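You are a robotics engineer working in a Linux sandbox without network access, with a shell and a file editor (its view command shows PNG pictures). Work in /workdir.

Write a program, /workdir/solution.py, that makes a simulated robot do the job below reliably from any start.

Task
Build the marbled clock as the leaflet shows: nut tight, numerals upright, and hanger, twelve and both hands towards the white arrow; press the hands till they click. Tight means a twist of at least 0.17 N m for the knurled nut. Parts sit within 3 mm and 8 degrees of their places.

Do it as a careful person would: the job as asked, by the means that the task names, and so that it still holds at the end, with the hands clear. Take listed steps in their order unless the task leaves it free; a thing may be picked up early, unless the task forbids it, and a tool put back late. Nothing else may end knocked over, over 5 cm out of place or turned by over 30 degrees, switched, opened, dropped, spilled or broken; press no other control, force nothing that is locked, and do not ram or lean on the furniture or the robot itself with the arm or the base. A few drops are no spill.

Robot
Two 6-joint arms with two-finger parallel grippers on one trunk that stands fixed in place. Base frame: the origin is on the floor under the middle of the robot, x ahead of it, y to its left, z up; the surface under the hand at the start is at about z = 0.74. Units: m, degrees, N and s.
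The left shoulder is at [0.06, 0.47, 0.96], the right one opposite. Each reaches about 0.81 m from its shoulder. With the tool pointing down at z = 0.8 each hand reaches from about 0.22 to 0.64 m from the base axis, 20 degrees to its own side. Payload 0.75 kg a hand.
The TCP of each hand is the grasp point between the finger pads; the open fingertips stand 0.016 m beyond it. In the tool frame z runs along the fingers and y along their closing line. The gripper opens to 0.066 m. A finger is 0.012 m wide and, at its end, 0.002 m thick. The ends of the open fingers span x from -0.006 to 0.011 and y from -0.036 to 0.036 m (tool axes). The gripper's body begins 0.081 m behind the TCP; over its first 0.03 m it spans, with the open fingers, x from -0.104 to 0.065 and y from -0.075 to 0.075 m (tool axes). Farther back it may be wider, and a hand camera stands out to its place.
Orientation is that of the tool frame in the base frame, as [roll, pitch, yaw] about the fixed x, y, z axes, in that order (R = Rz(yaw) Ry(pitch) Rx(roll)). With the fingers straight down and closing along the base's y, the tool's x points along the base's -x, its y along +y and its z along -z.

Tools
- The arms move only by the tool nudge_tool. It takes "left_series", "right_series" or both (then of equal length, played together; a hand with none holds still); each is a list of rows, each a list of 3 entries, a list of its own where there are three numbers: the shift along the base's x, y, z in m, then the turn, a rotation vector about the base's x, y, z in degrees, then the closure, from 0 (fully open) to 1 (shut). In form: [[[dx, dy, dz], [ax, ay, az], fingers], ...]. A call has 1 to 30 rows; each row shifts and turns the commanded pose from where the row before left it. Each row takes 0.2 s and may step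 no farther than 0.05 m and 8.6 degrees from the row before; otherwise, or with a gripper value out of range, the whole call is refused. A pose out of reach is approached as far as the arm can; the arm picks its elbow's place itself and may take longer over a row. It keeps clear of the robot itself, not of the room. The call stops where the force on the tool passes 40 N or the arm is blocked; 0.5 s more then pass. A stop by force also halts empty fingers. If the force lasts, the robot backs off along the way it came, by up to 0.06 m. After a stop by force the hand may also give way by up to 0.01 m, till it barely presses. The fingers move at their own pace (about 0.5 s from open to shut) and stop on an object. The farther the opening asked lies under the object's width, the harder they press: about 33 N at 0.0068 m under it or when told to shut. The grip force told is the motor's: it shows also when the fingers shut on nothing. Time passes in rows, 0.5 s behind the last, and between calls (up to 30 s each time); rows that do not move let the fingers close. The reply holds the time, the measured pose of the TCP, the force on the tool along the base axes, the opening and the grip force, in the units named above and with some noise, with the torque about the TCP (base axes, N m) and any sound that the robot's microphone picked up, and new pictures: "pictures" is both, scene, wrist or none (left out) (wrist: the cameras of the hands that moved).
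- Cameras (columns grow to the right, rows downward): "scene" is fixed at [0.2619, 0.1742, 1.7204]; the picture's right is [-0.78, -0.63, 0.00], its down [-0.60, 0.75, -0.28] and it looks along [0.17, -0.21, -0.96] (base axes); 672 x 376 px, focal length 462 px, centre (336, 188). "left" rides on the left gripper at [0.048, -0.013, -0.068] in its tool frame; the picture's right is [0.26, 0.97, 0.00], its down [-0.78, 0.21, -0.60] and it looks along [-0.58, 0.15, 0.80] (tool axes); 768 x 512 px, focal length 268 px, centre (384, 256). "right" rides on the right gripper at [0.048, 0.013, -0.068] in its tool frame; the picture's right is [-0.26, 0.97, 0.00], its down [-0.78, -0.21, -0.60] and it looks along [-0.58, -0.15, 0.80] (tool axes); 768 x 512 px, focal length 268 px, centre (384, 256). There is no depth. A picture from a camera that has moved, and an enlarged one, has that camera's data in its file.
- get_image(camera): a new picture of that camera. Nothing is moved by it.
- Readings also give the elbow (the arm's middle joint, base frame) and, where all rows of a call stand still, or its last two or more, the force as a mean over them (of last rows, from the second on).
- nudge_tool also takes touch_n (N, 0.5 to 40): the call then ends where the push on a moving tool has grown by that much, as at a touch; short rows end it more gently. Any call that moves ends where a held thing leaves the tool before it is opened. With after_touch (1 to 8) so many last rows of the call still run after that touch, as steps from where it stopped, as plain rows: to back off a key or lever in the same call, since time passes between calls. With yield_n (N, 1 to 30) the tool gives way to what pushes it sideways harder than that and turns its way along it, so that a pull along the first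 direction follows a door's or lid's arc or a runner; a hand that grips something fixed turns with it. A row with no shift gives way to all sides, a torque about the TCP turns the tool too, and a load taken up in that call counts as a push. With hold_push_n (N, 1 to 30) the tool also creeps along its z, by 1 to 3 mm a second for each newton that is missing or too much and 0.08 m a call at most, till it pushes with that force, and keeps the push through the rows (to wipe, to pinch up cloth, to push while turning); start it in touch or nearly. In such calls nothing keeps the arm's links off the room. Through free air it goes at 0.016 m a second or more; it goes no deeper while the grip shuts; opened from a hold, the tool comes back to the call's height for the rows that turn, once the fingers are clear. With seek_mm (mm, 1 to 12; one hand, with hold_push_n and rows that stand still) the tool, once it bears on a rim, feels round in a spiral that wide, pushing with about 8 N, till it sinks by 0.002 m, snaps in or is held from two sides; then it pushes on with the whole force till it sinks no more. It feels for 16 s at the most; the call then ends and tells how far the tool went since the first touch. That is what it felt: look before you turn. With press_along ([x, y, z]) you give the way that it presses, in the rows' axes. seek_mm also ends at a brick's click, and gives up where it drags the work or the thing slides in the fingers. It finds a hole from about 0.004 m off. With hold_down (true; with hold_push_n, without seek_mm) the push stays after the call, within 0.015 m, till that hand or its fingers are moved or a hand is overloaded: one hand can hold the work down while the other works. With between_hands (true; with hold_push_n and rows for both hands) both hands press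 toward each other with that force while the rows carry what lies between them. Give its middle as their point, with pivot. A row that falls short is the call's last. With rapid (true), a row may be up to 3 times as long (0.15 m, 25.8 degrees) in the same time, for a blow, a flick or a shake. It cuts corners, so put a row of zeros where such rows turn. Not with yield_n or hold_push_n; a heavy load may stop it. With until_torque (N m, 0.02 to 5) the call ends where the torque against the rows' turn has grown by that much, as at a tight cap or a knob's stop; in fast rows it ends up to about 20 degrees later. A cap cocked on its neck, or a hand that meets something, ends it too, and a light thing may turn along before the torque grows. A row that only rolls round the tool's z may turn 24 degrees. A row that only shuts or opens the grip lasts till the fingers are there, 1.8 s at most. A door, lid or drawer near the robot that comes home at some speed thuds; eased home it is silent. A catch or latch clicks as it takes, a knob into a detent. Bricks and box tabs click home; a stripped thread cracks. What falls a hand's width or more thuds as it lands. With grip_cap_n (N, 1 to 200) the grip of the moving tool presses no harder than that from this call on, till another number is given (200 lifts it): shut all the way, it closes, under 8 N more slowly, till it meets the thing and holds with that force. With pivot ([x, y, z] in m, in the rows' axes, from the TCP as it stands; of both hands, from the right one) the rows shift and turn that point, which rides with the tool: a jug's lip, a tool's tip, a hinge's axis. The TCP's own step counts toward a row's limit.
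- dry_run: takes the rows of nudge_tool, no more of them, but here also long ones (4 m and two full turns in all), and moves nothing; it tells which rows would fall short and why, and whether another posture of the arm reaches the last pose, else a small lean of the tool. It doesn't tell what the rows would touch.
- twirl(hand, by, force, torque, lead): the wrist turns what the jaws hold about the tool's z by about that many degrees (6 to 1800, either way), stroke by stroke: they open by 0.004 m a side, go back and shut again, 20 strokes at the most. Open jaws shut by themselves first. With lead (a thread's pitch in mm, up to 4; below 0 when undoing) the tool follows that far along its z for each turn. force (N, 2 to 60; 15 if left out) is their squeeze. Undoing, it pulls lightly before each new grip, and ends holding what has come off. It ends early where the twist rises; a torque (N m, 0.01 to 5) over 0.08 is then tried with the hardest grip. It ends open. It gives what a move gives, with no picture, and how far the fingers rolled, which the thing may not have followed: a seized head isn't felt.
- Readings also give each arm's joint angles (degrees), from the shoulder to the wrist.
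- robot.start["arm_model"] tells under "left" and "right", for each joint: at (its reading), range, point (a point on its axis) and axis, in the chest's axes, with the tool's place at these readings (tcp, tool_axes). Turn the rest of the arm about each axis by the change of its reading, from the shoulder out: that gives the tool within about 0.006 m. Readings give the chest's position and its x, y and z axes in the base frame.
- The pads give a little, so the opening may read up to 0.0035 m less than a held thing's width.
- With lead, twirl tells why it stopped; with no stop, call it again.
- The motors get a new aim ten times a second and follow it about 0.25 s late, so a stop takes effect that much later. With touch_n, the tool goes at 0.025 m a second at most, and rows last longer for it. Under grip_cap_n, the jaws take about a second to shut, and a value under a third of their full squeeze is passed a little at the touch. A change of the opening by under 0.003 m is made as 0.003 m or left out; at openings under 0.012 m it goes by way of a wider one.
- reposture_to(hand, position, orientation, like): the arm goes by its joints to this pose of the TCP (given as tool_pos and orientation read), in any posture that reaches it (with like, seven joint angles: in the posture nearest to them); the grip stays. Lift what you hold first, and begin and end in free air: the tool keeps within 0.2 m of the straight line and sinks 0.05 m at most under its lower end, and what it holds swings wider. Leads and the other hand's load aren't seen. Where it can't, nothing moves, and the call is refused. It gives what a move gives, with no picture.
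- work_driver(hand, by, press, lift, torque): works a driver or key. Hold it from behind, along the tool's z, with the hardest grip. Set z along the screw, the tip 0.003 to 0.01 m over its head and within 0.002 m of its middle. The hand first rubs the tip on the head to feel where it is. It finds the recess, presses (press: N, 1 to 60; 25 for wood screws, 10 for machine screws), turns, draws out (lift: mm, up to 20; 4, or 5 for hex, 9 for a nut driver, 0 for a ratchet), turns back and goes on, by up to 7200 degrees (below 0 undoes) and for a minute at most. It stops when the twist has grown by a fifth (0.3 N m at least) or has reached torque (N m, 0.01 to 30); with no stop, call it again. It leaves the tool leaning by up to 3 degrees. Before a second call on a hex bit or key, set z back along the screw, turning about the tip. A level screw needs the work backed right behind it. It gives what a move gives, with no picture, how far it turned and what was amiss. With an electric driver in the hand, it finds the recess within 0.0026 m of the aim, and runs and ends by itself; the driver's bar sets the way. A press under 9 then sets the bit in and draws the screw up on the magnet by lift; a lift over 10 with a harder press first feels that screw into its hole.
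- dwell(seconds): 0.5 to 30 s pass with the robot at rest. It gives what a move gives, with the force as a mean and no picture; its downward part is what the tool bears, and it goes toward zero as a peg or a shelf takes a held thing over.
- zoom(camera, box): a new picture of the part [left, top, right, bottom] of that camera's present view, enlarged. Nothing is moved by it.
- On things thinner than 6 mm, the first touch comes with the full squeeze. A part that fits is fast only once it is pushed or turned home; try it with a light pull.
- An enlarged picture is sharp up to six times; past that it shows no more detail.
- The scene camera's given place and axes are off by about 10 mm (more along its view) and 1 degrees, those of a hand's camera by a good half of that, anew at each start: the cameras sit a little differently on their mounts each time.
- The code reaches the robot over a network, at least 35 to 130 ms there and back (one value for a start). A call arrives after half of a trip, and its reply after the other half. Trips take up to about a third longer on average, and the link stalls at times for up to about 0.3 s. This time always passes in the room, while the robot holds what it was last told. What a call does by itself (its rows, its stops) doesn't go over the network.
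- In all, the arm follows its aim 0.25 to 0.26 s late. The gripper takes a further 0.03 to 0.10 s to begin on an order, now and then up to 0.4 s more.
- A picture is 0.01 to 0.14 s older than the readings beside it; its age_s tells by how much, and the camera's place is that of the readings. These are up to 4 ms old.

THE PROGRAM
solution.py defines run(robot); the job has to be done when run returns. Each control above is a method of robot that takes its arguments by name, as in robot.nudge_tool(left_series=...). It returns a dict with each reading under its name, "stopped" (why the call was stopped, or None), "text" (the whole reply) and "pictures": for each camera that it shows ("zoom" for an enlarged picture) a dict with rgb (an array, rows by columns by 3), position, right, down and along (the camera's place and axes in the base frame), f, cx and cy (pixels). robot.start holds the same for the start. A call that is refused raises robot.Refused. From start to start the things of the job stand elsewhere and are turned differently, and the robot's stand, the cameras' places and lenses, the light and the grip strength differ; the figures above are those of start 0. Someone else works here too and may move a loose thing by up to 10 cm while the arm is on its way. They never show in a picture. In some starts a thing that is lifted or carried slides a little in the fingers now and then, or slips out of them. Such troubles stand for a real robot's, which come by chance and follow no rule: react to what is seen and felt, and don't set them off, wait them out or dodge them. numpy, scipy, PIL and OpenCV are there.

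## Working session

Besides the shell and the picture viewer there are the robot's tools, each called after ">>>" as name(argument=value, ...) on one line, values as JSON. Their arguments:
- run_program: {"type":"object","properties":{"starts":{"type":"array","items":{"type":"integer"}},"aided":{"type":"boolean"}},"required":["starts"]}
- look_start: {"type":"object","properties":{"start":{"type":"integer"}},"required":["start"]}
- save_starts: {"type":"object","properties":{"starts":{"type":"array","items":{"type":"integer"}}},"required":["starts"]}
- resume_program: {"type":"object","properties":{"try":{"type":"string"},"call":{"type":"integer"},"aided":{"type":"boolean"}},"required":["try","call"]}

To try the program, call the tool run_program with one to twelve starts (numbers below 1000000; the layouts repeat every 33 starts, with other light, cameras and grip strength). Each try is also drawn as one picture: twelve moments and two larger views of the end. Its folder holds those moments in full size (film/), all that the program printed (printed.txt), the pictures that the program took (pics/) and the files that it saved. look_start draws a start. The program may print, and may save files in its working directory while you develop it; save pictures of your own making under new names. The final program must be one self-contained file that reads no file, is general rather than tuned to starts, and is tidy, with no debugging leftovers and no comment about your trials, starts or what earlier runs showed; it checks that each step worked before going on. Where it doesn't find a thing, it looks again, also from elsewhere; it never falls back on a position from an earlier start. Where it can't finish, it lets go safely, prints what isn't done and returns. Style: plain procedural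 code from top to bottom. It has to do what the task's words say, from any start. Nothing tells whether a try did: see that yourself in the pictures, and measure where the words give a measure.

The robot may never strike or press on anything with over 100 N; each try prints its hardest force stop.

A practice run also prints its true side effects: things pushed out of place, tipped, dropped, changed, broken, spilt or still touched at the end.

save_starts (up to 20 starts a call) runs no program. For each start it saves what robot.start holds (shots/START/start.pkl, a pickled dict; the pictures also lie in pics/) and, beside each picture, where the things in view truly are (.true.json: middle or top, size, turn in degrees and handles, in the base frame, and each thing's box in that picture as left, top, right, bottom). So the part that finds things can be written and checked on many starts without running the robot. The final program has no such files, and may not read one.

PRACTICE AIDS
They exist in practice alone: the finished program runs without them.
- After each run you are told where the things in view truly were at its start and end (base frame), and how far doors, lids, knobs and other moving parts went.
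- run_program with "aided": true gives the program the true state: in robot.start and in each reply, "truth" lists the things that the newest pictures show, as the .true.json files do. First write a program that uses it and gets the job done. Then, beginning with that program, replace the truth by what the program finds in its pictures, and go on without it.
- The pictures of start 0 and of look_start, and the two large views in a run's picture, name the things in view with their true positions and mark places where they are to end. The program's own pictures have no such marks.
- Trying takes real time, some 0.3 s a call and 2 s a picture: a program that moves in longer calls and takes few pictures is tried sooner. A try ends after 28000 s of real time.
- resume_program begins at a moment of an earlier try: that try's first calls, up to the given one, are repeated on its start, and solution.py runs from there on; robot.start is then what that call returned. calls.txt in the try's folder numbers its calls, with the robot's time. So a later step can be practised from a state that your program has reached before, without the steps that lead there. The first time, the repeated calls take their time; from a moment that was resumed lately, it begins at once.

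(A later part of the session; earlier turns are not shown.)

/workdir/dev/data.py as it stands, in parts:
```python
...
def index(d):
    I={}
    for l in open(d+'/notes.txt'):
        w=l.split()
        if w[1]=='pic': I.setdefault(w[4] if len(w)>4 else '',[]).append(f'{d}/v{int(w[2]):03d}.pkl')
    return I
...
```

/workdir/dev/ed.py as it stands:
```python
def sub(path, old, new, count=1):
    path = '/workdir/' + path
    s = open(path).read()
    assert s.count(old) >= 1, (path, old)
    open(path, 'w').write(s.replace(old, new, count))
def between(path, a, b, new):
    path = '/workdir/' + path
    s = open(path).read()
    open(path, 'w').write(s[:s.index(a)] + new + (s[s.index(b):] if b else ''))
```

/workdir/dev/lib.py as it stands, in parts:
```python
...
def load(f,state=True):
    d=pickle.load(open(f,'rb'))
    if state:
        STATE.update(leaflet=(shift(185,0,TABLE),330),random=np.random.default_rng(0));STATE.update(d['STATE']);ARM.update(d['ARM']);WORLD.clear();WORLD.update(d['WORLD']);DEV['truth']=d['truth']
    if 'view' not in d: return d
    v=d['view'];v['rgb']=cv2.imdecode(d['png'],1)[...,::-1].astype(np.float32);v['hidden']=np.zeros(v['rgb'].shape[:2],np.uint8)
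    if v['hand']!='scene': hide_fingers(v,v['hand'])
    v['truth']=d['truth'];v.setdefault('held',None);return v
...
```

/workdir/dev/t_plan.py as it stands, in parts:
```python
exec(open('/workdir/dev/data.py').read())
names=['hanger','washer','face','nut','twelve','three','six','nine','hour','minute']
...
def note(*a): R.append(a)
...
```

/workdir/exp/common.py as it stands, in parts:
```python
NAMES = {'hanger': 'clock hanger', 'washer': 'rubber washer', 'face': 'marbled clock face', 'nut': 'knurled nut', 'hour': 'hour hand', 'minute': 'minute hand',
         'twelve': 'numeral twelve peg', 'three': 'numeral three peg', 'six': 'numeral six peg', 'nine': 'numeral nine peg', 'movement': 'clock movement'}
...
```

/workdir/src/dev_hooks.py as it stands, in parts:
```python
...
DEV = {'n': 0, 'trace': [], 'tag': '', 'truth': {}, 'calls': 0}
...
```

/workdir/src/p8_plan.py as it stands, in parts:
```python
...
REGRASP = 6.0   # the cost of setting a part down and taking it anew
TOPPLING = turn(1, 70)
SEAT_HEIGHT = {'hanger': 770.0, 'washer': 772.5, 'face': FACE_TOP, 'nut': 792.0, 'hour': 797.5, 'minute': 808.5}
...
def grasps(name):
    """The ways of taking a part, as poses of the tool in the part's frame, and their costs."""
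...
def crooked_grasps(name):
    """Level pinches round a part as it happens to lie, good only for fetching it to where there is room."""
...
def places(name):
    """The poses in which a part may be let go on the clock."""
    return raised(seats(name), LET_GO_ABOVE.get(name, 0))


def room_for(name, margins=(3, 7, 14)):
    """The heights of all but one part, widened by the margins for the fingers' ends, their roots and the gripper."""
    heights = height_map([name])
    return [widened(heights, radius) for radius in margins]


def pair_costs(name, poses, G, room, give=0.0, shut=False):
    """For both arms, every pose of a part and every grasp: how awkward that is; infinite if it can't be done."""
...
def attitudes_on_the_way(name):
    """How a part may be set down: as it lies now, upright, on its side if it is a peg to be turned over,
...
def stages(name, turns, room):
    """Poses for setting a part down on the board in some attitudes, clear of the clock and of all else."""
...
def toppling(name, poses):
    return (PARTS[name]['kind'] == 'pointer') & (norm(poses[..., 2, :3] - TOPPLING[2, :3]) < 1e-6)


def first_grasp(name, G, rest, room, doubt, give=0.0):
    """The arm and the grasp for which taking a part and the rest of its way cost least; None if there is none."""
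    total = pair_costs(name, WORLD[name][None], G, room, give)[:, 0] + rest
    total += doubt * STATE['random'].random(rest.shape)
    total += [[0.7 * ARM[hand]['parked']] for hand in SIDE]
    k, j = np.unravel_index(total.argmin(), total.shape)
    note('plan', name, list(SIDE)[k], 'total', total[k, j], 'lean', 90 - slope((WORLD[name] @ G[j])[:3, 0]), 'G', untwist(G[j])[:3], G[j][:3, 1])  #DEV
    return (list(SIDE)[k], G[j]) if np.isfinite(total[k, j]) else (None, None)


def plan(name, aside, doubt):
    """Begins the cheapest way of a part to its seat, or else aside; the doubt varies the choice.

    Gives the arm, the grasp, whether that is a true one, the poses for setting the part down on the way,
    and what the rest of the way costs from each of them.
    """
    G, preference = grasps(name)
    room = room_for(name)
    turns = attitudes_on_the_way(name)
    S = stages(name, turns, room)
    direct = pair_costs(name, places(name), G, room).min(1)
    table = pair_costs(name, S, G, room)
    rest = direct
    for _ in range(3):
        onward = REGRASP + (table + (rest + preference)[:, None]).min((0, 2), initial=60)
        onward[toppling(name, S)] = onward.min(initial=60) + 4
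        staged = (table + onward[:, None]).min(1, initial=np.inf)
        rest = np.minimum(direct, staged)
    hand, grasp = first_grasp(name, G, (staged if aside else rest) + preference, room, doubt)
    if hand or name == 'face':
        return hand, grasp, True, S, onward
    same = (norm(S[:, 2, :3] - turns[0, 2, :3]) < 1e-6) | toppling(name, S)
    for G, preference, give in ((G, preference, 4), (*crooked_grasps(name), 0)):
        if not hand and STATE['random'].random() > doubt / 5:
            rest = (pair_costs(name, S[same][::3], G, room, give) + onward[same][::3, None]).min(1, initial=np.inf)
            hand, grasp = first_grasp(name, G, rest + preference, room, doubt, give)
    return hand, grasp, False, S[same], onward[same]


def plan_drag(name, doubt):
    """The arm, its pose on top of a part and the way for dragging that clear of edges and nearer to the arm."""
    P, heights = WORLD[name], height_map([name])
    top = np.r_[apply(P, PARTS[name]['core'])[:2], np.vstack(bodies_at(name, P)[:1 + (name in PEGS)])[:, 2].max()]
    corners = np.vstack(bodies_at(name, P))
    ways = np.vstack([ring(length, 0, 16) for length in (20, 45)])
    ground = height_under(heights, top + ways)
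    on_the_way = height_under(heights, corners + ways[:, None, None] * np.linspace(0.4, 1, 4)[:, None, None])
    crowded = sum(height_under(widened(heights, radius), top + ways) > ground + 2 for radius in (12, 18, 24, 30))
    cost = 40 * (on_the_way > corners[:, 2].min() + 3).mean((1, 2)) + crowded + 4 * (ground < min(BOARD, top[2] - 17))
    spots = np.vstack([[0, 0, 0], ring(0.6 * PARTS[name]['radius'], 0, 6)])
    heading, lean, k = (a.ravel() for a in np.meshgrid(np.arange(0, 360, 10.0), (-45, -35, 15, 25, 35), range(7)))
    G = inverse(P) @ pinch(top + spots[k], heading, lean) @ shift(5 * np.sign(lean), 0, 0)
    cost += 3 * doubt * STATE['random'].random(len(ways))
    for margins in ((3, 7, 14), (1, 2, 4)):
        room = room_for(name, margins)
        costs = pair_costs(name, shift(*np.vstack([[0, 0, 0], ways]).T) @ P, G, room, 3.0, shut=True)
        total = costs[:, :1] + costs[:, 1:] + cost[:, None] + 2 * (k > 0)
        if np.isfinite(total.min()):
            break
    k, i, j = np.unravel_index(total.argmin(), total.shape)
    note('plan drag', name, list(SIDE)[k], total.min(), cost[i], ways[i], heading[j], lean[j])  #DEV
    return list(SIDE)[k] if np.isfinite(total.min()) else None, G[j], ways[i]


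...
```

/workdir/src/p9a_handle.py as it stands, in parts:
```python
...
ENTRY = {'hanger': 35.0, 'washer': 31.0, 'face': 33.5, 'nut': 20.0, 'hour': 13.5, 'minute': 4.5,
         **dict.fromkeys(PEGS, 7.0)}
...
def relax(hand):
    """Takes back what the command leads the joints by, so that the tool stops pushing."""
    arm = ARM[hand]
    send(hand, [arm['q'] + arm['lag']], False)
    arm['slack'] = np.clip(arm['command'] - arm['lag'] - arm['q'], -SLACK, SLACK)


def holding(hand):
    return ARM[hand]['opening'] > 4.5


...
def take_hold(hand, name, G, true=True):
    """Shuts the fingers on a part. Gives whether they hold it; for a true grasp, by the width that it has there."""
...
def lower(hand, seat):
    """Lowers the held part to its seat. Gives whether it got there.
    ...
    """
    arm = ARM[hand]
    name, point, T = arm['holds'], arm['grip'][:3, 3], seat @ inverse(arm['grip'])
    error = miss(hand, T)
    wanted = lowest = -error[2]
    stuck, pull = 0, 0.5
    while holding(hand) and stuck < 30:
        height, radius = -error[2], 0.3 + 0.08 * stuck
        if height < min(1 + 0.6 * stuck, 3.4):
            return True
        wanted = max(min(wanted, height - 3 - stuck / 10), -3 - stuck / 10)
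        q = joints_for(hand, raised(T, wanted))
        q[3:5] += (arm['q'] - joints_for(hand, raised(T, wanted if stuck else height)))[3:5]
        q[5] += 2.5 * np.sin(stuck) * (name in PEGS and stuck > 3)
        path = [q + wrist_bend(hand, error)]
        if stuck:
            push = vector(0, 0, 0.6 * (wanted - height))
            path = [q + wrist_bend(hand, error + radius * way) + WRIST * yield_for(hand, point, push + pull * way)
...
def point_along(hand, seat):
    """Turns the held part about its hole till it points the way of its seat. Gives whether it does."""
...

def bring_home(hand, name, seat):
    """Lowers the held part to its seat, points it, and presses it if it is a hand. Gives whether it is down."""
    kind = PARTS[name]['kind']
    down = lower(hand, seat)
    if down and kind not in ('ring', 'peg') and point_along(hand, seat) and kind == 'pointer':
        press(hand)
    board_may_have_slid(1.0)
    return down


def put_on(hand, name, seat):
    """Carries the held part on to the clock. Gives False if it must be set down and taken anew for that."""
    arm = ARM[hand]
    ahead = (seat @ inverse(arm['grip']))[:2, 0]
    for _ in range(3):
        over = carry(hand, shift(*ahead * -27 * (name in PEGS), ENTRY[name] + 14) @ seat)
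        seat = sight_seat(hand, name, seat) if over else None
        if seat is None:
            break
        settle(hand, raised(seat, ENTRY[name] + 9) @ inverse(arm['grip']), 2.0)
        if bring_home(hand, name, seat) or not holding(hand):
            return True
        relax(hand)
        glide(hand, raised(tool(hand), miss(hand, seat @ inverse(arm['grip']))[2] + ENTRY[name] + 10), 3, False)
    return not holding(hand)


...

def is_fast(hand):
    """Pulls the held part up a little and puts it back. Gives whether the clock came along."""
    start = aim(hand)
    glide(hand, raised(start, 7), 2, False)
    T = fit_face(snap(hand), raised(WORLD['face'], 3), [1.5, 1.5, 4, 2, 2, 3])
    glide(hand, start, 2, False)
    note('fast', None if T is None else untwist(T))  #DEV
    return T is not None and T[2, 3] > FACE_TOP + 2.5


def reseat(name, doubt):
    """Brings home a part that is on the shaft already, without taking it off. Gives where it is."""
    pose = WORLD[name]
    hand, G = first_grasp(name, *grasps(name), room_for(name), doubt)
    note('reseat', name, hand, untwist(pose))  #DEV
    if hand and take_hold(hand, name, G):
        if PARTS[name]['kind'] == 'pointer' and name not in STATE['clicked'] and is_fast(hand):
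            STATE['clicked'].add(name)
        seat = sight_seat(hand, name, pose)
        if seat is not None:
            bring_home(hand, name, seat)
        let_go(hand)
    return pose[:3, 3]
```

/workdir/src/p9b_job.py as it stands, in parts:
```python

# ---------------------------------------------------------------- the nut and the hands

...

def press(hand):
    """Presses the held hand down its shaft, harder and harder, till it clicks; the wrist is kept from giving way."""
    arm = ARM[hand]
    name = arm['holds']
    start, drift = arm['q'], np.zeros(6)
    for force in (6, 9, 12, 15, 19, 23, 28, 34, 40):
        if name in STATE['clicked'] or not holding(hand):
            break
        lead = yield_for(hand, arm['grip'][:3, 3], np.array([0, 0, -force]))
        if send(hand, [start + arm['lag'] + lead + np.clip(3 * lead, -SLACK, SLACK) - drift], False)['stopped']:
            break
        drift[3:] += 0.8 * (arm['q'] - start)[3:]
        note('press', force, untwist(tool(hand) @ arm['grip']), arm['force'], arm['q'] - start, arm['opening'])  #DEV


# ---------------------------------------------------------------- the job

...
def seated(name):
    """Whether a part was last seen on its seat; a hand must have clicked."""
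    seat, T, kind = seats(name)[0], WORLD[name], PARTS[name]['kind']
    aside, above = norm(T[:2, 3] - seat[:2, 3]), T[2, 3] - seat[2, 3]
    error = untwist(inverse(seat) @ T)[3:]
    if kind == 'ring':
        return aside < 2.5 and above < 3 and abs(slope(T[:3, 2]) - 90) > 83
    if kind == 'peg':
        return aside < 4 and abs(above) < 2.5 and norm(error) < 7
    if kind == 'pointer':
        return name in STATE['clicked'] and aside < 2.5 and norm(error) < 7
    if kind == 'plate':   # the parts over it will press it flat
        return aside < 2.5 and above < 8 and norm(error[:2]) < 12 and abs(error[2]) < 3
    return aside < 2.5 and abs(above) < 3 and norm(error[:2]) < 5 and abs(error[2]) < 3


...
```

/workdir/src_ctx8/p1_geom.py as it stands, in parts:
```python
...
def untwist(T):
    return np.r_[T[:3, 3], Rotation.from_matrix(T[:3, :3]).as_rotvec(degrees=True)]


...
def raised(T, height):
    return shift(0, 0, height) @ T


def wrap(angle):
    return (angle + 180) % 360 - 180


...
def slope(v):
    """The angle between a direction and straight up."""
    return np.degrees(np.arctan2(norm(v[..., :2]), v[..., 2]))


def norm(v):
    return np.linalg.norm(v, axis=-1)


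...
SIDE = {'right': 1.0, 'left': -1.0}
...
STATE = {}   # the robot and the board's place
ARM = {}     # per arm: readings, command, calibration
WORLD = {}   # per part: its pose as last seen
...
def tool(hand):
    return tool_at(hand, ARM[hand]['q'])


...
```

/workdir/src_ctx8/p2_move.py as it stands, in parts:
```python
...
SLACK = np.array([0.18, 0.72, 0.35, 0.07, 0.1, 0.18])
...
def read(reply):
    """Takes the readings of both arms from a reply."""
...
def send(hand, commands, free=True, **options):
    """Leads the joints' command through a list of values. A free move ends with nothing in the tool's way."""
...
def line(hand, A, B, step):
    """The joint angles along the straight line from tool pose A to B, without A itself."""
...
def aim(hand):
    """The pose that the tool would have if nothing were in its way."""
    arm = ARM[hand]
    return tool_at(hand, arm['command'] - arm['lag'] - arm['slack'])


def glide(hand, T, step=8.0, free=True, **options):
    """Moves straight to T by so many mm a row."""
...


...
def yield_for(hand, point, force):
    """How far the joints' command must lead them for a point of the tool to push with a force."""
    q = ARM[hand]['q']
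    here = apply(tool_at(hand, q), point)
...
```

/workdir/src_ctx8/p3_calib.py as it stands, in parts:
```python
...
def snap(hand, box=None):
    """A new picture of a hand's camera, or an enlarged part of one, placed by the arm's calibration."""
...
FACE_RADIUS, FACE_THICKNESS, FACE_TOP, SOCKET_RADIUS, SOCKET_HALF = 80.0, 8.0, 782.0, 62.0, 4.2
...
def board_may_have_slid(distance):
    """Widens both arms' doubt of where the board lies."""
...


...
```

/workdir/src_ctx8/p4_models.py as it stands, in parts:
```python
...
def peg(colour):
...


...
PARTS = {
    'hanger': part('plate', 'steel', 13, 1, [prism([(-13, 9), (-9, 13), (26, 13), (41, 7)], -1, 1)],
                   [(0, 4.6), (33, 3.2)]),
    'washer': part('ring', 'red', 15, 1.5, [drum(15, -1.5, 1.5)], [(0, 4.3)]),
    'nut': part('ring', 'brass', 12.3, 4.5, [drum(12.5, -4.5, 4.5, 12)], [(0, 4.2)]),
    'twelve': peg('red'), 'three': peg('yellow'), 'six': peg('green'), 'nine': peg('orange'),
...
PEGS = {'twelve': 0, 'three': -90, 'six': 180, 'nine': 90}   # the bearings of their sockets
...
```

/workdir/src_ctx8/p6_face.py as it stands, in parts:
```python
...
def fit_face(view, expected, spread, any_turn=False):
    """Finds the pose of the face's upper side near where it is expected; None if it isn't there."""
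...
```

```bash
cd /workdir && cat dev/t_plan.py; cat > /tmp/e5.py <<'EOF'
import sys; sys.path.insert(0,'/workdir/dev')
from ed import *
between('src/p8_plan.py', 'def first_grasp(', 'def plan_drag(', '''def first_grasp(name, G, rest, room, doubt, give=0.0):
    """The least cost of taking a part and of the rest of its way, with the arm and the grasp for that."""
    total = pair_costs(name, WORLD[name][None], G, room, give)[:, 0] + rest
    total += doubt * STATE['random'].random(rest.shape)
    total += [[0.7 * ARM[hand]['parked']] for hand in SIDE]
    k, j = np.unravel_index(total.argmin(), total.shape)
    note('plan', name, list(SIDE)[k], 'total', total[k, j], 'lean', 90 - slope((WORLD[name] @ G[j])[:3, 0]), 'G', untwist(G[j])[:3], G[j][:3, 1])  #DEV
    return total[k, j], list(SIDE)[k], G[j]


def turn_known(name, poses):
    """Whether a part's turn can be seen in some poses; a numeral shows only on an upright peg."""
    return (name not in PEGS) | (slope(poses[..., :3, 2]) < 15)


def plan(name, aside, doubt):
    """Begins the cheapest way of a part to its seat, or else aside; the doubt varies the choice.

    Gives the arm (None if the part can't be taken), the grasp, whether that is a true one, the poses for
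    setting the part down on the way, and what the rest of the way costs from each of them.
    """
    G, preference = grasps(name)
    room = room_for(name)
    turns = attitudes_on_the_way(name)
    S = stages(name, turns, room)
    direct = pair_costs(name, places(name), G, room).min(1)
    table = pair_costs(name, S, G, room)
    staged = np.full(direct.shape, np.inf)
    for _ in range(3):
        rest = np.minimum(staged[:, None], np.where(turn_known(name, S)[:, None], direct[:, None], np.inf))
        onward = REGRASP + (table + rest + preference).min((0, 2), initial=NO_WAY)
        onward[toppling(name, S)] = onward.min(initial=NO_WAY) + 4
        staged = (table + onward[:, None]).min(1, initial=np.inf)
    rest = preference + (np.minimum(direct, staged) if turn_known(name, WORLD[name]) and not aside else staged)
    choices = [(*first_grasp(name, G, rest, room, doubt), True, S, onward)]
    if choices[0][0] > NO_WAY / 2 and name != 'face' and STATE['random'].random() > doubt / 6:
        choices.append((*first_grasp(name, G, rest + 10, room, doubt, give=4), True, S, onward))
        same = (norm(S[:, 2, :3] - turns[0, 2, :3]) < 1e-6) | toppling(name, S)
        S, onward, (G, preference) = S[same], onward[same], crooked_grasps(name)
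        rest = (pair_costs(name, S[::3], G, room) + onward[::3, None]).min(1, initial=np.inf)
        choices.append((*first_grasp(name, G, rest + preference, room, doubt), False, S, onward))
    total, hand, *way = min(choices, key=lambda choice: choice[0] + 10 * doubt * STATE['random'].random())
    return hand if np.isfinite(total) else None, *way


''')
sub('src/p8_plan.py', "TOPPLING = ", "NO_WAY = 60.0   # the cost where no way onward is known\nTOPPLING = ")
sub('src/p9a_handle.py', '''    hand, G = first_grasp(name, *grasps(name), room_for(name), doubt)
''', '''    cost, hand, G = first_grasp(name, *grasps(name), room_for(name), doubt)
''')
sub('src/p9a_handle.py', "    if hand and take_hold(hand, name, G):", "    if np.isfinite(cost) and take_hold(hand, name, G):")
EOF
python3 /tmp/e5.py; grep -n "Po0RPo" -c /dev/null; awk '/STEP hanger/{f=1} /STEP washer/{f=0} f' runs/045_start104/notes.txt | grep -v "calib\| pic \| face " | cut -c1-170;  awk '/STEP hanger/{f=1} /STEP washer/{f=0} f' runs/045_start105/notes.txt | grep -v "calib\| pic \| face " | cut -c1-170
```

```text
exec(open('/workdir/dev/data.py').read())
names=['hanger','washer','face','nut','twelve','three','six','nine','hour','minute']
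F=pickle.load(open('/tmp/fits.pkl','rb'));L=pickle.load(open('/tmp/leaf.pkl','rb'));R=[]
def note(*a): R.append(a)
def go(n,aside=False):
    out=n[:3]+('(%d)'%slope(WORLD[n][:3,2]) if slope(WORLD[n][:3,2])>15 else '')+':'
    for k in range(5):
        h,G,true,S,on=plan(n,aside,0);r=R[-1]
        if h is None: return out+'NONE'
        ARM[h]['grip']=inverse(G);seat,a=best_target(h,n,seats(n));st,b=best_target(h,n,S,on)
        out+='%s%.0f'%(h[0],r[4])
        if true and not aside and a<=b: return out if k or r[4]>4 else ''
        out+='>' if true else '~'
        if toppling(n,st): st=shift(*st[:2,3],752+PARTS[n]['half'])@turn(2,bearing(st[:3,0]));out+='T'
        WORLD[n]=st
        if aside: return ''  if r[4]<15 else out
    return out+'LOOP'
for d in RUNS[:-1]:
    I=index(d);load(I['zoom_minute'][1]);WORLD.clear();STATE['leaflet']=L[d]
    for n in names: WORLD[n]=F[d,n] if n!='face' else shift(0,205,790)@turn(2,25)
    line=[];t=time.time()
    for n in names:
        if n=='face': line+=[go(m,True) for m in names[3:] if norm(WORLD[m][:2,3])<110]
        line.append(go(n))
        WORLD[n]=seats(n)[0]
        if n=='nut': WORLD[n]=shift(0,0,786.5)
        if n=='face': STATE['face_on']=True
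    print(d[-2:],*[l for l in line if l],'%.0fs'%(time.time()-t))
0
 234.4 STEP hanger True ('movement', array([ -1.,  -1., 780.]), 0.0, 0) ('hanger', array([ -1.,  -1., 770.]), 0.0, 0) ('face', array([  0., 205., 786.]), 25.0, 0) ('hange
 234.4 CHECKPOINT hanger call 151
 234.4 plan washer right total 0.47 lean 25.01 G [-7.7   1.36 12.63] [-0.17 -0.98  0.  ]
 240.0 again washer [-0.26 -0.55  0.63  0.18  0.01  0.25] 1.0 1.0
 249.2 picked washer miss [-0.82 -0.2  -2.3 ] opening 27.2 q [  39.26   49.11   72.06  -25.84   44.13 -115.98]
 252.1 held washer [-0.19  0.24 -0.69 -0.76  2.25  4.97] outline 1.0 share 0.7 match 1.0 opening 27.2
 252.1 targets washer direct 0.35 staged 6.14 True
 255.6 held washer [-0.02  0.05  0.17 -1.18  0.2   3.61] outline 1.0 share 0.72 match 1.0 opening 27.2
 257.6 lower 0 wanted 36.51 height 36.22 off [ 0.57 -0.89] pull 0.5 F [2.5 2.7 2.7]
 258.4 lower 0 wanted 33.22 height 33.12 off [0.04 0.07] pull 0.5 F [1.5 2.  3.5]
 259.2 lower 0 wanted 30.12 height 29.91 off [-1.47  0.75] pull 0.5 F [0.9 0.4 3.6]
 260.0 lower 0 wanted 26.91 height 26.61 off [-1.76  1.42] pull 0.5 F [0.1 0.4 3.9]
 261.3 lower 0 wanted 23.61 height 23.29 off [-0.33 -0.47] pull 0.5 F [1.9 0.2 3.6]
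 262.1 lower 0 wanted 20.29 height 17.35 off [-0.67 -0.97] pull 0.5 F [-3.3 -4.6  2.9]
 262.9 lower 0 wanted 14.35 height 14.07 off [-0.88  0.09] pull 0.5 F [ 0.3 -0.8  2.6]
 263.6 lower 0 wanted 11.07 height 11.0 off [-0.04 -0.33] pull 0.5 F [-1.8 -2.7  3.5]
 264.4 lower 0 wanted 8.0 height 7.81 off [-0.13 -0.26] pull 0.5 F [ 0.5 -1.7  3.4]
 265.1 lower 0 wanted 4.81 height 5.0 off [-0.45  0.04] pull 0.5 F [0.5 0.  3.1]
 265.9 lower 0 wanted 2.0 height 2.6 off [-0.57  0.55] pull 0.5 F [1.  0.6 3.6]
 266.7 lower 0 wanted -0.4 height 0.42 off [-0.45  0.66] pull 0.5 F [2.4 1.9 3.5]
 275.6 check washer [-0.88 -1.76  3.39 -2.27  2.17  0.35] share 0.69 match 1.0 offsets [0. 0.]
 275.6 plan washer right total 0.27 lean 32.12 G [-3.14 -8.62 11.47] [ 0.94 -0.34  0.  ]
 275.6 reseat washer right [ -0.88  -1.76 775.89  -2.27   2.17   0.35]
 294.9 again washer [ 0.46  0.73 -2.45  0.33 -0.38 -0.01] 1.0 0.94
 302.8 picked washer miss [-1.6  -0.07 -2.07] opening 27.2 q [ 48.84  52.48  65.59  24.91  32.48 141.01]
 302.8 held washer [ 0.01  0.49 -0.19  2.21 -0.85  0.61] outline 0.89 share 0.92 match 1.0 opening 27.2
 311.1 check washer [ 0.96  0.97  1.8  -0.33 -0.33 -0.75] share 0.56 match 1.0 offsets [0. 0.]
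 248.2 STEP hanger True ('movement', array([ -1.,   0., 780.]), 0.0, 0) ('hanger', array([ -1.  ,  -0.24, 770.  ]), 1.0, 0) ('face', array([  0., 205., 786.]), 25.0, 0) (
 248.2 CHECKPOINT hanger call 159
 248.2 plan washer right total 0.52 lean 35.0 G [-9.04 -1.59 11.47] [ 0.17 -0.98  0.  ]
 254.0 again washer [-0.07 -0.41  0.55  0.14 -0.19  0.29] 1.0 1.0
 261.8 picked washer miss [ 0.   -1.22 -1.32] opening 25.5 q [  36.06   45.31   84.1   -37.15   27.18 -117.48]
 264.6 held washer [ 3.12  0.7  -2.51 -0.09 -3.84  2.47] outline 1.0 share 0.69 match 1.0 opening 25.3
 264.6 targets washer direct 0.26 staged 6.21 True
 268.1 held washer [ 0.02  0.11 -0.41 -0.69 -2.08  4.4 ] outline 1.0 share 0.66 match 1.0 opening 25.3
 270.0 lower 0 wanted 36.33 height 37.01 off [ 1.15 -0.03] pull 0.5 F [1.6 1.5 3.9]
 270.8 lower 0 wanted 34.01 height 32.29 off [-0.4 -0.5] pull 0.5 F [-2.6 -4.   2.8]
 271.5 lower 0 wanted 29.29 height 29.38 off [-0.25  0.8 ] pull 0.5 F [2.  2.4 3.4]
 272.3 lower 0 wanted 26.38 height 26.53 off [-1.02  1.52] pull 0.5 F [-1.9 -1.9  3.9]
 273.5 lower 0 wanted 23.53 height 21.67 off [-0.6  -0.25] pull 0.5 F [-3.5 -7.9  2. ]
 274.3 lower 0 wanted 18.67 height 19.5 off [-0.16  0.42] pull 0.5 F [ 0.7 -0.9  3.5]
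 275.0 lower 0 wanted 16.5 height 17.93 off [-0.22  0.71] pull 0.5 F [2.4 1.  3. ]
 275.8 lower 0 wanted 14.93 height 15.44 off [-0.73  0.28] pull 0.5 F [-1.7 -2.7  3.5]
 276.5 lower 0 wanted 12.44 height 14.42 off [-0.38  1.17] pull 0.5 F [0.9 0.1 4.7]
 277.6 lower 1 wanted 11.32 height 12.21 off [-1.56 -0.55] pull 0.5 F [-2.8 -4.   3.3]
 278.4 lower 0 wanted 9.21 height 10.59 off [-0.58  0.77] pull 0.07 F [1.1 1.5 4.5]
 279.1 lower 0 wanted 7.59 height 6.99 off [-1.11  0.26] pull 0.07 F [-2.7 -4.4  3.2]
 279.9 lower 0 wanted 3.99 height 3.03 off [-1.27  0.39] pull 0.07 F [-2.4 -4.6  2.9]
 280.6 lower 0 wanted 0.03 height 1.26 off [-0.89  0.71] pull 0.07 F [2.  1.3 3.5]
 281.4 lower 0 wanted -1.74 height -1.53 off [0.02 1.47] pull 0.07 F [1.3 1.9 2.4]
 289.8 check washer [-0.94 -0.13  5.46  0.29  1.47 -3.61] share 0.48 match 1.0 offsets [0. 0.]
 294.1 search washer [ -0.53   0.66 775.85] tilt 3.33 outline 0.93 share 0.67 gap 0.0 0.55 1.13
 294.1 plan washer right total 0.51 lean 32.37 G [-3.14 -8.62 11.47] [ 0.94 -0.34  0.  ]
 294.1 reseat washer right [ -0.53   0.66 775.85  -1.78   2.81   1.99]
 313.8 again washer [ 0.83  0.36 -1.95  0.37 -0.82  0.12] 1.0 0.93
 323.7 picked washer miss [-1.61 -0.85 -2.18] opening 27.0 q [ 46.07  55.18  60.24  28.55  40.7  139.88]
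 323.7 held washer [-0.43 -1.01 -0.08  1.71 -0.84 -0.38] outline 0.9 share 0.93 match 1.0 opening 27.0
 331.9 check washer [0.76 0.52 2.97 1.   1.33 3.57] share 0.57 match 1.0 offsets [0. 0.]
```

```bash
cd /workdir && awk '/STEP hour/{f=1} f' runs/045_start100/notes.txt | grep -v "calib\| pic \| face " | cut -c1-170 | head -70
```

```text
1229.5 STEP hour True ('movement', array([  1.,  -1., 780.]), 0.0, 0) ('hanger', array([  2.,  -1., 770.]), 0.0, 0) ('face', array([  2.,  -1., 778.]), 0.0, 0) ('hour', a
1229.5 CHECKPOINT hour call 1004
1229.5 plan minute left total 2.06 lean 15.02 G [ 5.75  2.38 11.54] [-0.38  0.92  0.  ]
1235.2 again minute [ 0.03 -0.39 -0.18  1.25 -0.34  0.38] 1.0 0.96
1240.0 picked minute miss [-0.46  0.76 -0.13] opening 15.7 q [ 24.08  24.67 120.19  15.33  45.67  34.53]
1242.9 held minute [ 0.3   0.28 -0.65  0.8  -0.31  0.37] outline 0.98 share 0.92 match 1.0 opening 15.7
1242.9 targets minute direct 0.03 staged 8.09 True
1248.0 held minute [ 0.01  0.02 -0.01  0.11  0.34  0.18] outline 0.85 share 0.95 match 1.0 opening 15.7
1250.0 lower 0 wanted 9.39 height 8.64 off [-2.03  1.04] pull 0.5 F [-0.4  0.6  3.1]
1250.8 lower 0 wanted 5.64 height 6.38 off [-1.15  0.53] pull 0.5 F [3.  0.3 3.1]
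1251.6 lower 0 wanted 3.38 height 4.55 off [-0.36 -1.25] pull 0.5 F [ 1.7 -1.2  2.6]
1252.3 lower 0 wanted 1.55 height 3.25 off [-0.86 -1.16] pull 0.5 F [ 1.8 -0.5  2.7]
1253.1 lower 0 wanted 0.25 height 3.03 off [-0.64 -1.18] pull 0.5 F [ 6.4 -2.6  9. ]
1254.3 lower 1 wanted -0.07 height 3.05 off [-1.02 -0.57] pull 0.5 F [ 3.5 -0.7  6.9]
1255.4 lower 2 wanted -0.15 height 3.03 off [-0.8  -0.71] pull 0.48 F [-0.3  0.9  8.8]
1256.6 lower 3 wanted -0.27 height 3.03 off [-0.86 -0.64] pull 0.64 F [ 1.3 -1.   8.8]
1257.4 held minute [ 0.03  0.02 -0.16  0.17  0.17  0.05] outline 0.9 share 0.95 match 1.0 opening 15.7
1257.4 point 1.05 [ -0.16  -0.96 811.66] 0.58
1258.3 press 6 [ -0.43  -0.76 811.43   0.45  -0.93  -0.92] [ 6.9 -4.5 11.2] [ 0.13 -0.33  0.56 -0.28 -0.65 -0.06] 15.7
1259.0 press 9 [ -0.58  -0.56 811.44   0.7   -1.06  -1.37] [ 1.1 -2.3 12.7] [ 0.26 -0.32  0.5  -0.62 -0.55 -0.2 ] 15.7
1259.8 press 12 [ -1.5    0.97 811.18   1.13  -0.81  -1.49] [-0.5 -1.3 12. ] [ 0.27 -0.28  0.49 -0.93 -0.17 -0.1 ] 15.7
1260.6 press 15 [ -1.5    1.07 811.08   1.22  -0.78  -1.32] [-0.8 -0.5 16.9] [ 0.28 -0.26  0.47 -0.97 -0.14  0.12] 15.7
1261.5 press 19 [ -1.65   1.23 810.98   1.06  -0.62  -1.2 ] [ 3.6 -3.  20.1] [ 0.18 -0.24  0.51 -0.75 -0.12  0.04] 15.7
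1262.2 press 23 [ -1.65   1.46 810.89   1.16  -0.59  -1.22] [ 1.5 -2.6 24. ] [ 0.18 -0.2   0.46 -0.83 -0.03  0.07] 15.7
1263.0 press 28 [ -4.47   1.47 805.15   1.57  -0.02  -1.59] [ 3.1 -3.6 30.4] [ 0.4   0.43  0.57 -0.94 -0.07 -0.03] 15.7
1263.8 press 34 [ -4.25   1.55 804.94   1.51  -0.15  -1.66] [ 4.7 -4.7 29.4] [ 0.38  0.39  0.68 -0.95 -0.24 -0.15] 14.8
1264.5 press 40 [ -4.13   1.65 804.84   1.54  -0.24  -1.67] [ 6.9 -5.4 36. ] [ 0.4   0.36  0.74 -1.02 -0.35 -0.12] 14.8
1274.7 check minute [ 0.35  0.38 -6.74 -0.77 -1.03 -2.  ] share 0.29 match 1.0 offsets [0.04 0.37]
1280.8 search minute [  0.49  -1.75 792.86] tilt 179.99 outline 0.16 share 0.31 gap 0.0 0.26 0.39
1307.2 try minute [ 14.74  40.84 786.  ] 1.61
1312.2 search minute [  5.95  43.84 792.6 ] tilt 100.7 outline 0.67 share 0.76 gap 0.0 0.37 1.1
1312.2 plan minute right total inf lean 9.79 G [  4.45   0.   -11.77] [ 0. -1. -0.]
1312.2 plan minute right total inf lean 9.79 G [  4.45   0.   -11.77] [ 0. -1. -0.]
1312.2 plan minute left total 21.4 lean 55.0 G [-12.63   9.79  -0.83] [0.09 0.2  0.98]
1319.3 again minute [-0.32 -0.23 -0.15  0.37 -0.01 -0.39] 0.65 0.78
1326.3 picked minute miss [0.7  0.07 1.79] opening 10.1 q [  37.86   26.7   133.58 -144.5    36.07  -16.94]
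1329.3 targets minute direct inf staged 15.42 False
1355.3 search minute [-141.53 -227.45  757.5 ] tilt 0.0 outline 0.27 share 0.14 gap 2.2 0.13 0.27
1360.7 try minute [-174.06 -179.24  757.  ] 0.19
1366.2 search minute [-174.89 -179.44  746.77] tilt 173.74 outline 0.88 share 0.77 gap -1.73 0.59 1.21
1366.2 plan minute right total inf lean -1.2 G [  4.45   0.   -11.77] [ 0. -1. -0.]
1366.2 plan minute right total inf lean -1.2 G [  4.45   0.   -11.77] [ 0. -1. -0.]
1366.2 plan minute left total 36.78 lean 10.0 G [  6.15  -2.7  -15.18] [-0.54 -0.84 -0.07]
1373.6 again minute [ 0.   -0.53  0.12  2.85  0.22  0.11] 0.91 0.87
1380.6 picked minute miss [-1.25  1.89 -2.73] opening 14.8 q [61.84 49.27 70.91  5.37 66.63 38.76]
1383.5 targets minute direct inf staged 30.06 False
1401.0 search minute [-122.74  -75.33  757.5 ] tilt 179.98 outline 0.93 share 0.64 gap 0.66 0.77 1.17
1401.0 plan minute left total 23.59 lean -44.99 G [ -5.3    0.   -13.02] [-0. -1. -0.]
1406.9 again minute [ 0.76  0.16 -0.65  0.11 -0.13 -0.05] 0.9 0.84
1416.4 picked minute miss [0.66 0.15 0.32] opening 15.9 q [ 70.1   34.77 116.42 -75.67  43.31 134.45]
1419.4 held minute [ 0.79 -0.06 -0.93  0.57  0.05 -0.88] outline 0.53 share 0.73 match 1.0 opening 15.9
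1419.4 targets minute direct inf staged 14.31 True
1427.8 held minute [ 3.04 -0.1   1.1  -0.27  0.69 -0.22] outline 0.61 share 0.93 match 1.0 opening 15.9
1440.8 search minute [ -76.89 -196.1   757.5 ] tilt 0.0 outline 0.34 share 0.12 gap 1.51 0.13 0.3
1445.6 try minute [-108.89 -196.33  757.  ] 0.24
1450.1 search minute [-110.38 -196.66  757.5 ] tilt 0.02 outline 0.99 share 0.72 gap 0.38 0.76 1.23
1450.1 plan minute left total 2.93 lean 14.99 G [ 5.75  2.38 11.54] [-0.38  0.92  0.  ]
1464.1 again minute [ 0.2  -0.2  -0.64  1.08 -0.43  0.42] 0.99 0.96
1472.9 picked minute miss [ 0.4  -0.44 -0.54] opening 15.7 q [52.79 54.9  59.39 15.72 69.79 69.95]
1475.8 held minute [ 0.32  0.36 -0.27  0.89 -0.05 -0.55] outline 0.98 share 0.93 match 1.0 opening 15.7
1475.8 targets minute direct 0.04 staged 8.09 True
1480.5 held minute [-0.04 -0.04  0.16  0.11  0.19  0.15] outline 0.9 share 0.94 match 1.0 opening 15.7
1482.7 lower 0 wanted 9.53 height 9.64 off [-0.68  0.23] pull 0.5 F [-0.9  0.9  2.9]
1483.4 lower 0 wanted 6.64 height 7.03 off [ 0.16 -0.19] pull 0.5 F [0.1 0.2 3.2]
1484.2 lower 0 wanted 4.03 height 4.22 off [-0.13 -0.02] pull 0.5 F [ 1.8 -0.9  2.5]
1484.9 lower 0 wanted 1.22 height -0.58 off [-0.38  0.27] pull 0.5 F [-0.5 -1.   2.9]
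1485.8 held minute [ 0.   -0.   -0.01  0.23 -0.2  -0.02] outline 0.9 share 0.9 match 1.0 opening 15.7
1485.8 point 0.08 [ -0.13   0.5  807.91] 0.32
1485.8 HEARD minute heard: snap True
1486.7 REPLY left None ['heard: snap']
```

```bash
cd /workdir && cat > /tmp/t4.py <<'EOF'
import glob,re
for name in ('hour','minute'):
    out=[]
    for d in sorted(glob.glob('/workdir/runs/04[2345]_*')):
        cur=None;h=None;f=0;st=0
        for l in open(d+'/notes.txt'):
            w=l.split()
            if len(w)<3: continue
            if w[1]=='pic' and w[-1].startswith('over_'): cur=w[-1][5:];f=0;h=None
            if cur!=name: continue
            if w[1]=='lower': h=float(w[6]);st=int(w[2])
            if w[1]=='press': f=int(w[2])
            if w[1]=='HEARD' and h is not None: out.append((h,st,f,'click'));h=None
            if w[1]=='check' and h is not None: out.append((h,st,f,'NO'));h=None
    print(name,' '.join('%.1f/%d/%d%s'%(h,s,f,'' if c=='click' else 'NO') for h,s,f,c in sorted(out)))
EOF
python3 /tmp/t4.py;  awk '/STEP hour/{f=1} f' runs/044_start23/notes.txt | grep  "lower\|press\|point\|check\|HEARD" | cut -c1-150 | head -30
```

```text
hour -0.4/0/0NO 0.3/0/40NO 0.6/0/15 0.8/0/6 0.8/0/9 0.9/0/0 0.9/0/0 0.9/0/6 1.0/0/0 1.0/0/6 1.0/0/6 1.0/0/6 1.0/0/0 1.1/0/6 1.2/0/6 1.2/0/6 1.2/0/9 1.2/0/9 1.3/0/0 1.3/0/9 1.3/0/0 1.3/0/15 1.3/0/6 1.4/0/6 1.4/0/0 1.5/0/6 1.5/0/0 1.5/0/0 1.6/0/0 1.6/1/9 1.7/1/19 1.7/1/6 1.8/1/9 1.8/1/6 3.2/3/9 3.6/1/0
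minute -0.6/0/0 -0.2/1/0 -0.0/0/9 0.2/0/0 0.3/0/0NO 0.3/2/0 0.4/15/6 0.4/2/9 0.5/6/6 0.5/0/12 0.6/5/0 0.6/0/6 0.7/0/0 0.7/0/0 0.8/8/0 0.9/0/0NO 0.9/0/6 0.9/0/6 1.0/0/0 1.0/0/6 1.0/0/0 1.0/0/6 1.2/0/6 1.2/0/12 1.2/0/6 1.3/0/9 1.4/0/9 1.4/0/0 1.4/0/0 1.4/9/0 1.5/0/9 1.5/0/0 1.6/0/15 1.9/1/6 2.0/1/6 3.0/3/40NO 3.1/3/40NO
1205.5 lower 0 wanted 9.3 height 10.09 off [ 0.73 -1.93] pull 0.5 F [-11.2  10.1   1.5]
1206.3 lower 0 wanted 7.09 height 8.72 off [-0.  -0.5] pull 0.5 F [ 0.9 -2.1  4. ]
1207.1 lower 0 wanted 5.72 height 6.44 off [-1.01  1.98] pull 0.5 F [ 3.5 -2.9  2.1]
1207.9 lower 0 wanted 3.44 height 3.4 off [0.47 0.95] pull 0.5 F [ 1.1 -2.   2.7]
1208.7 lower 0 wanted 0.4 height 3.09 off [0.58 0.92] pull 0.5 F [ 3.2 -1.8  8.3]
1209.9 lower 1 wanted -0.01 height 3.18 off [0.48 0.88] pull 0.5 F [-5.2  5.1  6.5]
1211.1 lower 2 wanted -0.02 height 3.06 off [0.62 0.84] pull 0.67 F [-6.4  4.8  9. ]
1212.3 lower 3 wanted -0.24 height 3.09 off [0.55 1.02] pull 0.86 F [-1.6  0.2  6.3]
1213.1 point 0.27 [  1.27   1.61 811.94] 0.33
1214.1 press 6 [  1.59   1.54 812.05   0.3   -0.39  -1.24] [-9.8  7.7 11.4] [ 0.06  0.09 -0.19 -0.18  0.15  0.09] 15.8
1214.8 press 9 [  1.73   1.55 811.96   0.34  -0.52  -1.28] [ 3.4 -3.1 16.4] [ 0.1   0.06 -0.13 -0.29  0.05  0.14] 15.8
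1215.6 press 12 [  2.77   1.19 811.24   0.13  -0.75  -1.26] [-3.   1.  16.8] [ 0.05  0.07 -0.08 -0.28 -0.34  0.08] 15.8
1216.6 press 15 [  3.65   0.62 809.82  -0.05  -1.11  -1.27] [ 0.9 -1.6 18. ] [ 0.07  0.09  0.1  -0.37 -0.92  0.09] 15.8
1217.4 press 19 [  2.45   1.72 805.35   0.38  -0.64  -1.23] [ 3.  -3.2 14.6] [ 0.07  0.66  0.06 -0.38 -0.83  0.14] 15.4
1218.2 press 23 [  2.31   1.82 805.34   0.33  -0.51  -1.2 ] [-1.1 -0.5 16.7] [ 0.02  0.69  0.03 -0.28 -0.75  0.08] 15.0
1219.0 press 28 [  2.22   2.04 805.35   0.25  -0.47  -1.57] [ 10.  -10.3  22.6] [ 0.02  0.65  0.1  -0.29 -0.77 -0.3 ] 15.0
1219.8 press 34 [  2.01   2.26 805.35   0.3   -0.38  -1.57] [ 4.  -4.  25.9] [ 0.01  0.67  0.09 -0.27 -0.68 -0.32] 15.0
1220.6 press 40 [  2.1    2.54 805.45   0.38  -0.42  -1.2 ] [ 0.7 -2.  31.2] [-0.03  0.63  0.14 -0.26 -0.7   0.03] 15.0
1230.7 pic 179 left check_minute
1230.7 pic 180 left check_minute
1233.4 pic 181 left check_minute
1233.4 pic 182 left check_minute
1233.4 check minute [ 0.08  0.4  -7.12 -1.17 -1.85  5.75] share 0.29 match 1.0 offsets [0.18 0.09]
1365.2 lower 0 wanted 11.48 height 10.72 off [-0.08 -0.77] pull 0.5 F [ 2.1 -0.2  3.9]
1366.0 lower 0 wanted 7.72 height 8.42 off [-0.79 -1.31] pull 0.5 F [ 0.8 -0.8  2.6]
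1366.7 lower 0 wanted 5.42 height 5.74 off [-0.58  0.32] pull 0.5 F [ 1.9 -2.7  2.3]
1367.5 lower 0 wanted 2.74 height 4.93 off [-0.47  0.91] pull 0.5 F [-5.6  5.5  6.2]
1368.8 lower 1 wanted 1.83 height 4.93 off [-0.47  0.85] pull 0.5 F [-3.4  4.3  8.6]
1369.9 lower 2 wanted 1.73 height 3.95 off [0.02 0.18] pull 0.68 F [ 1.2 -2.1  3.8]
1370.7 lower 0 wanted 0.95 height 1.92 off [ 0.09 -0.03] pull 0.67 F [ 0.2 -0.7  3.8]
```

```bash
cd /workdir && cat > /tmp/e6.py <<'EOF'
import sys; sys.path.insert(0,'/workdir/dev')
from ed import *
sub('src/p9a_handle.py', "        if height < min(1 + 0.6 * stuck, 3.4):\n", "        if name in STATE['clicked'] or height < min(1 + 0.6 * stuck, ENTRY[name] / 2 + 0.06 * stuck, 3.4):\n")
between('src/p9a_handle.py', 'def bring_home(', 'def put_on(', '''def is_fast(hand):
    """Pulls the held part up a little and puts it back. Gives whether the clock came along."""
    relax(hand)
    start = aim(hand)
    glide(hand, raised(start, 7), 2, False)
    T = fit_face(snap(hand), raised(WORLD['face'], 3), [1.5, 1.5, 4, 2, 2, 3])
    glide(hand, start, 2, False)
    note('fast', None if T is None else untwist(T))  #DEV
    return T is not None and T[2, 3] > FACE_TOP + 2.5


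def press(hand):
    """Presses the held hand down its shaft, harder and harder, till it clicks. Gives whether it is fast.

    The wrist is kept from giving way meanwhile.
    """
    arm = ARM[hand]
    name = arm['holds']
    start, drift = arm['q'], np.zeros(6)
    for force in (6, 9, 12, 15, 19, 23, 28, 34, 40):
        if name in STATE['clicked'] or not holding(hand):
            break
        lead = yield_for(hand, arm['grip'][:3, 3], np.array([0, 0, -force]))
        if send(hand, [start + arm['lag'] + lead + np.clip(3 * lead, -SLACK, SLACK) - drift], False)['stopped']:
            break
        drift[3:] += 0.8 * (arm['q'] - start)[3:]
        note('press', force, untwist(tool(hand) @ arm['grip']), arm['force'], arm['q'] - start, arm['opening'])  #DEV
    if name not in STATE['clicked'] and holding(hand) and is_fast(hand):
        STATE['clicked'].add(name)
    return name in STATE['clicked']


def bring_home(hand, name, seat):
    """Lowers the held part to its seat, points it, and presses it if it is a hand. Gives whether it is home."""
    kind = PARTS[name]['kind']
    home = lower(hand, seat)
    if home and kind not in ('ring', 'peg'):
        pointed = point_along(hand, seat)
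        if kind == 'pointer' and name not in STATE['clicked']: note('FAST BEFORE', is_fast(hand)); lower(hand, seat)  #DEV
        if kind == 'pointer':
            home = name in STATE['clicked'] or pointed and press(hand)
        if kind == 'pointer' and home: note('FAST AFTER', is_fast(hand))  #DEV
    board_may_have_slid(1.0)
    return home


''')
s=open('/workdir/src/p9a_handle.py').read()
a=s.rindex('def is_fast(hand):'); b=s.index('def reseat(')
s=s[:a]+s[b:]
s=s.replace('''        if PARTS[name]['kind'] == 'pointer' and name not in STATE['clicked'] and is_fast(hand):
            STATE['clicked'].add(name)
''','')
open('/workdir/src/p9a_handle.py','w').write(s)
between('src/p9b_job.py', 'def press(hand):', '# ---------------------------------------------------------------- the job', '')
sub('src/p9b_job.py', '- the nut and the hands', '- the nut')
sub('src/p9b_job.py', '''        return aside < 2.5 and above < 3 and abs(slope(T[:3, 2]) - 90) > 83
''', '''        return aside < 2.5 and above < (8 if name == 'washer' else 3) and abs(slope(T[:3, 2]) - 90) > 83
''')
EOF
python3 /tmp/e6.py; cat > /tmp/t5.py <<'EOF'
exec(open('/workdir/dev/lib.py').read())
exec(open('/workdir/exp/common.py').read())
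import collections
D=collections.defaultdict(list)
for d in sorted(glob.glob('/workdir/runs/045_*')):
    W=pickle.load(open(d+'/watched.pkl','rb'))
    last=None;line=[]
    for ph,v,t,tr,T,op in W:
        try: y={k:wrap(tr[NAMES[k]]['yaw']+90) for k in ('movement','hanger','face')}; z=tr[NAMES['movement']]['centre'][2]*1000; tilt=tr[NAMES['movement']]['tilt']
        except KeyError: continue
        rel=wrap(y['hanger']-y['face'])
        if last is not None:
            D[ph,v%2].append((wrap(rel-last),z-780,tilt))
            if abs(wrap(rel-last))>=3: line.append('%s%d:%+d(z%+d,t%d)'%(ph,v,wrap(rel-last),z-780,tilt))
        last=rel
    print(d[-8:],*line)
for k in sorted(D):
    a=np.array(D[k]);print(k,len(a),'mean %.2f rms %.2f  z %.2f zmax %.0f tilt %.2f max %.0f'%(a[:,0].mean(),np.sqrt((a[:,0]**2).mean()),a[:,1].mean(),a[:,1].max(),a[:,2].mean(),a[:,2].max()))
EOF
python3 /tmp/t5.py
```

```text
start100
start101
start103
start104
start105
start106
start119
start124
start127
start129
_start13
start131
('opened', 0) 104 mean 0.05 rms 0.26  z 0.00 zmax 0 tilt 0.00 max 0
('opened', 1) 105 mean -0.02 rms 0.24  z 0.00 zmax 0 tilt 0.00 max 0
('ready', 0) 93 mean -0.01 rms 0.31  z 0.00 zmax 0 tilt 0.00 max 0
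('ready', 1) 104 mean 0.01 rms 0.22  z 0.00 zmax 0 tilt 0.00 max 0
('relaxed', 0) 104 mean 0.00 rms 0.37  z 0.10 zmax 2 tilt 0.16 max 2
('relaxed', 1) 105 mean 0.01 rms 0.29  z 0.06 zmax 1 tilt 0.10 max 2
('shut', 0) 104 mean 0.12 rms 0.51  z 0.01 zmax 1 tilt 0.08 max 2
('shut', 1) 105 mean 0.10 rms 0.56  z 0.03 zmax 1 tilt 0.13 max 1
('turned', 0) 104 mean -0.15 rms 0.54  z 0.11 zmax 2 tilt 0.18 max 3
('turned', 1) 105 mean -0.10 rms 0.60  z 0.01 zmax 1 tilt 0.08 max 2
```

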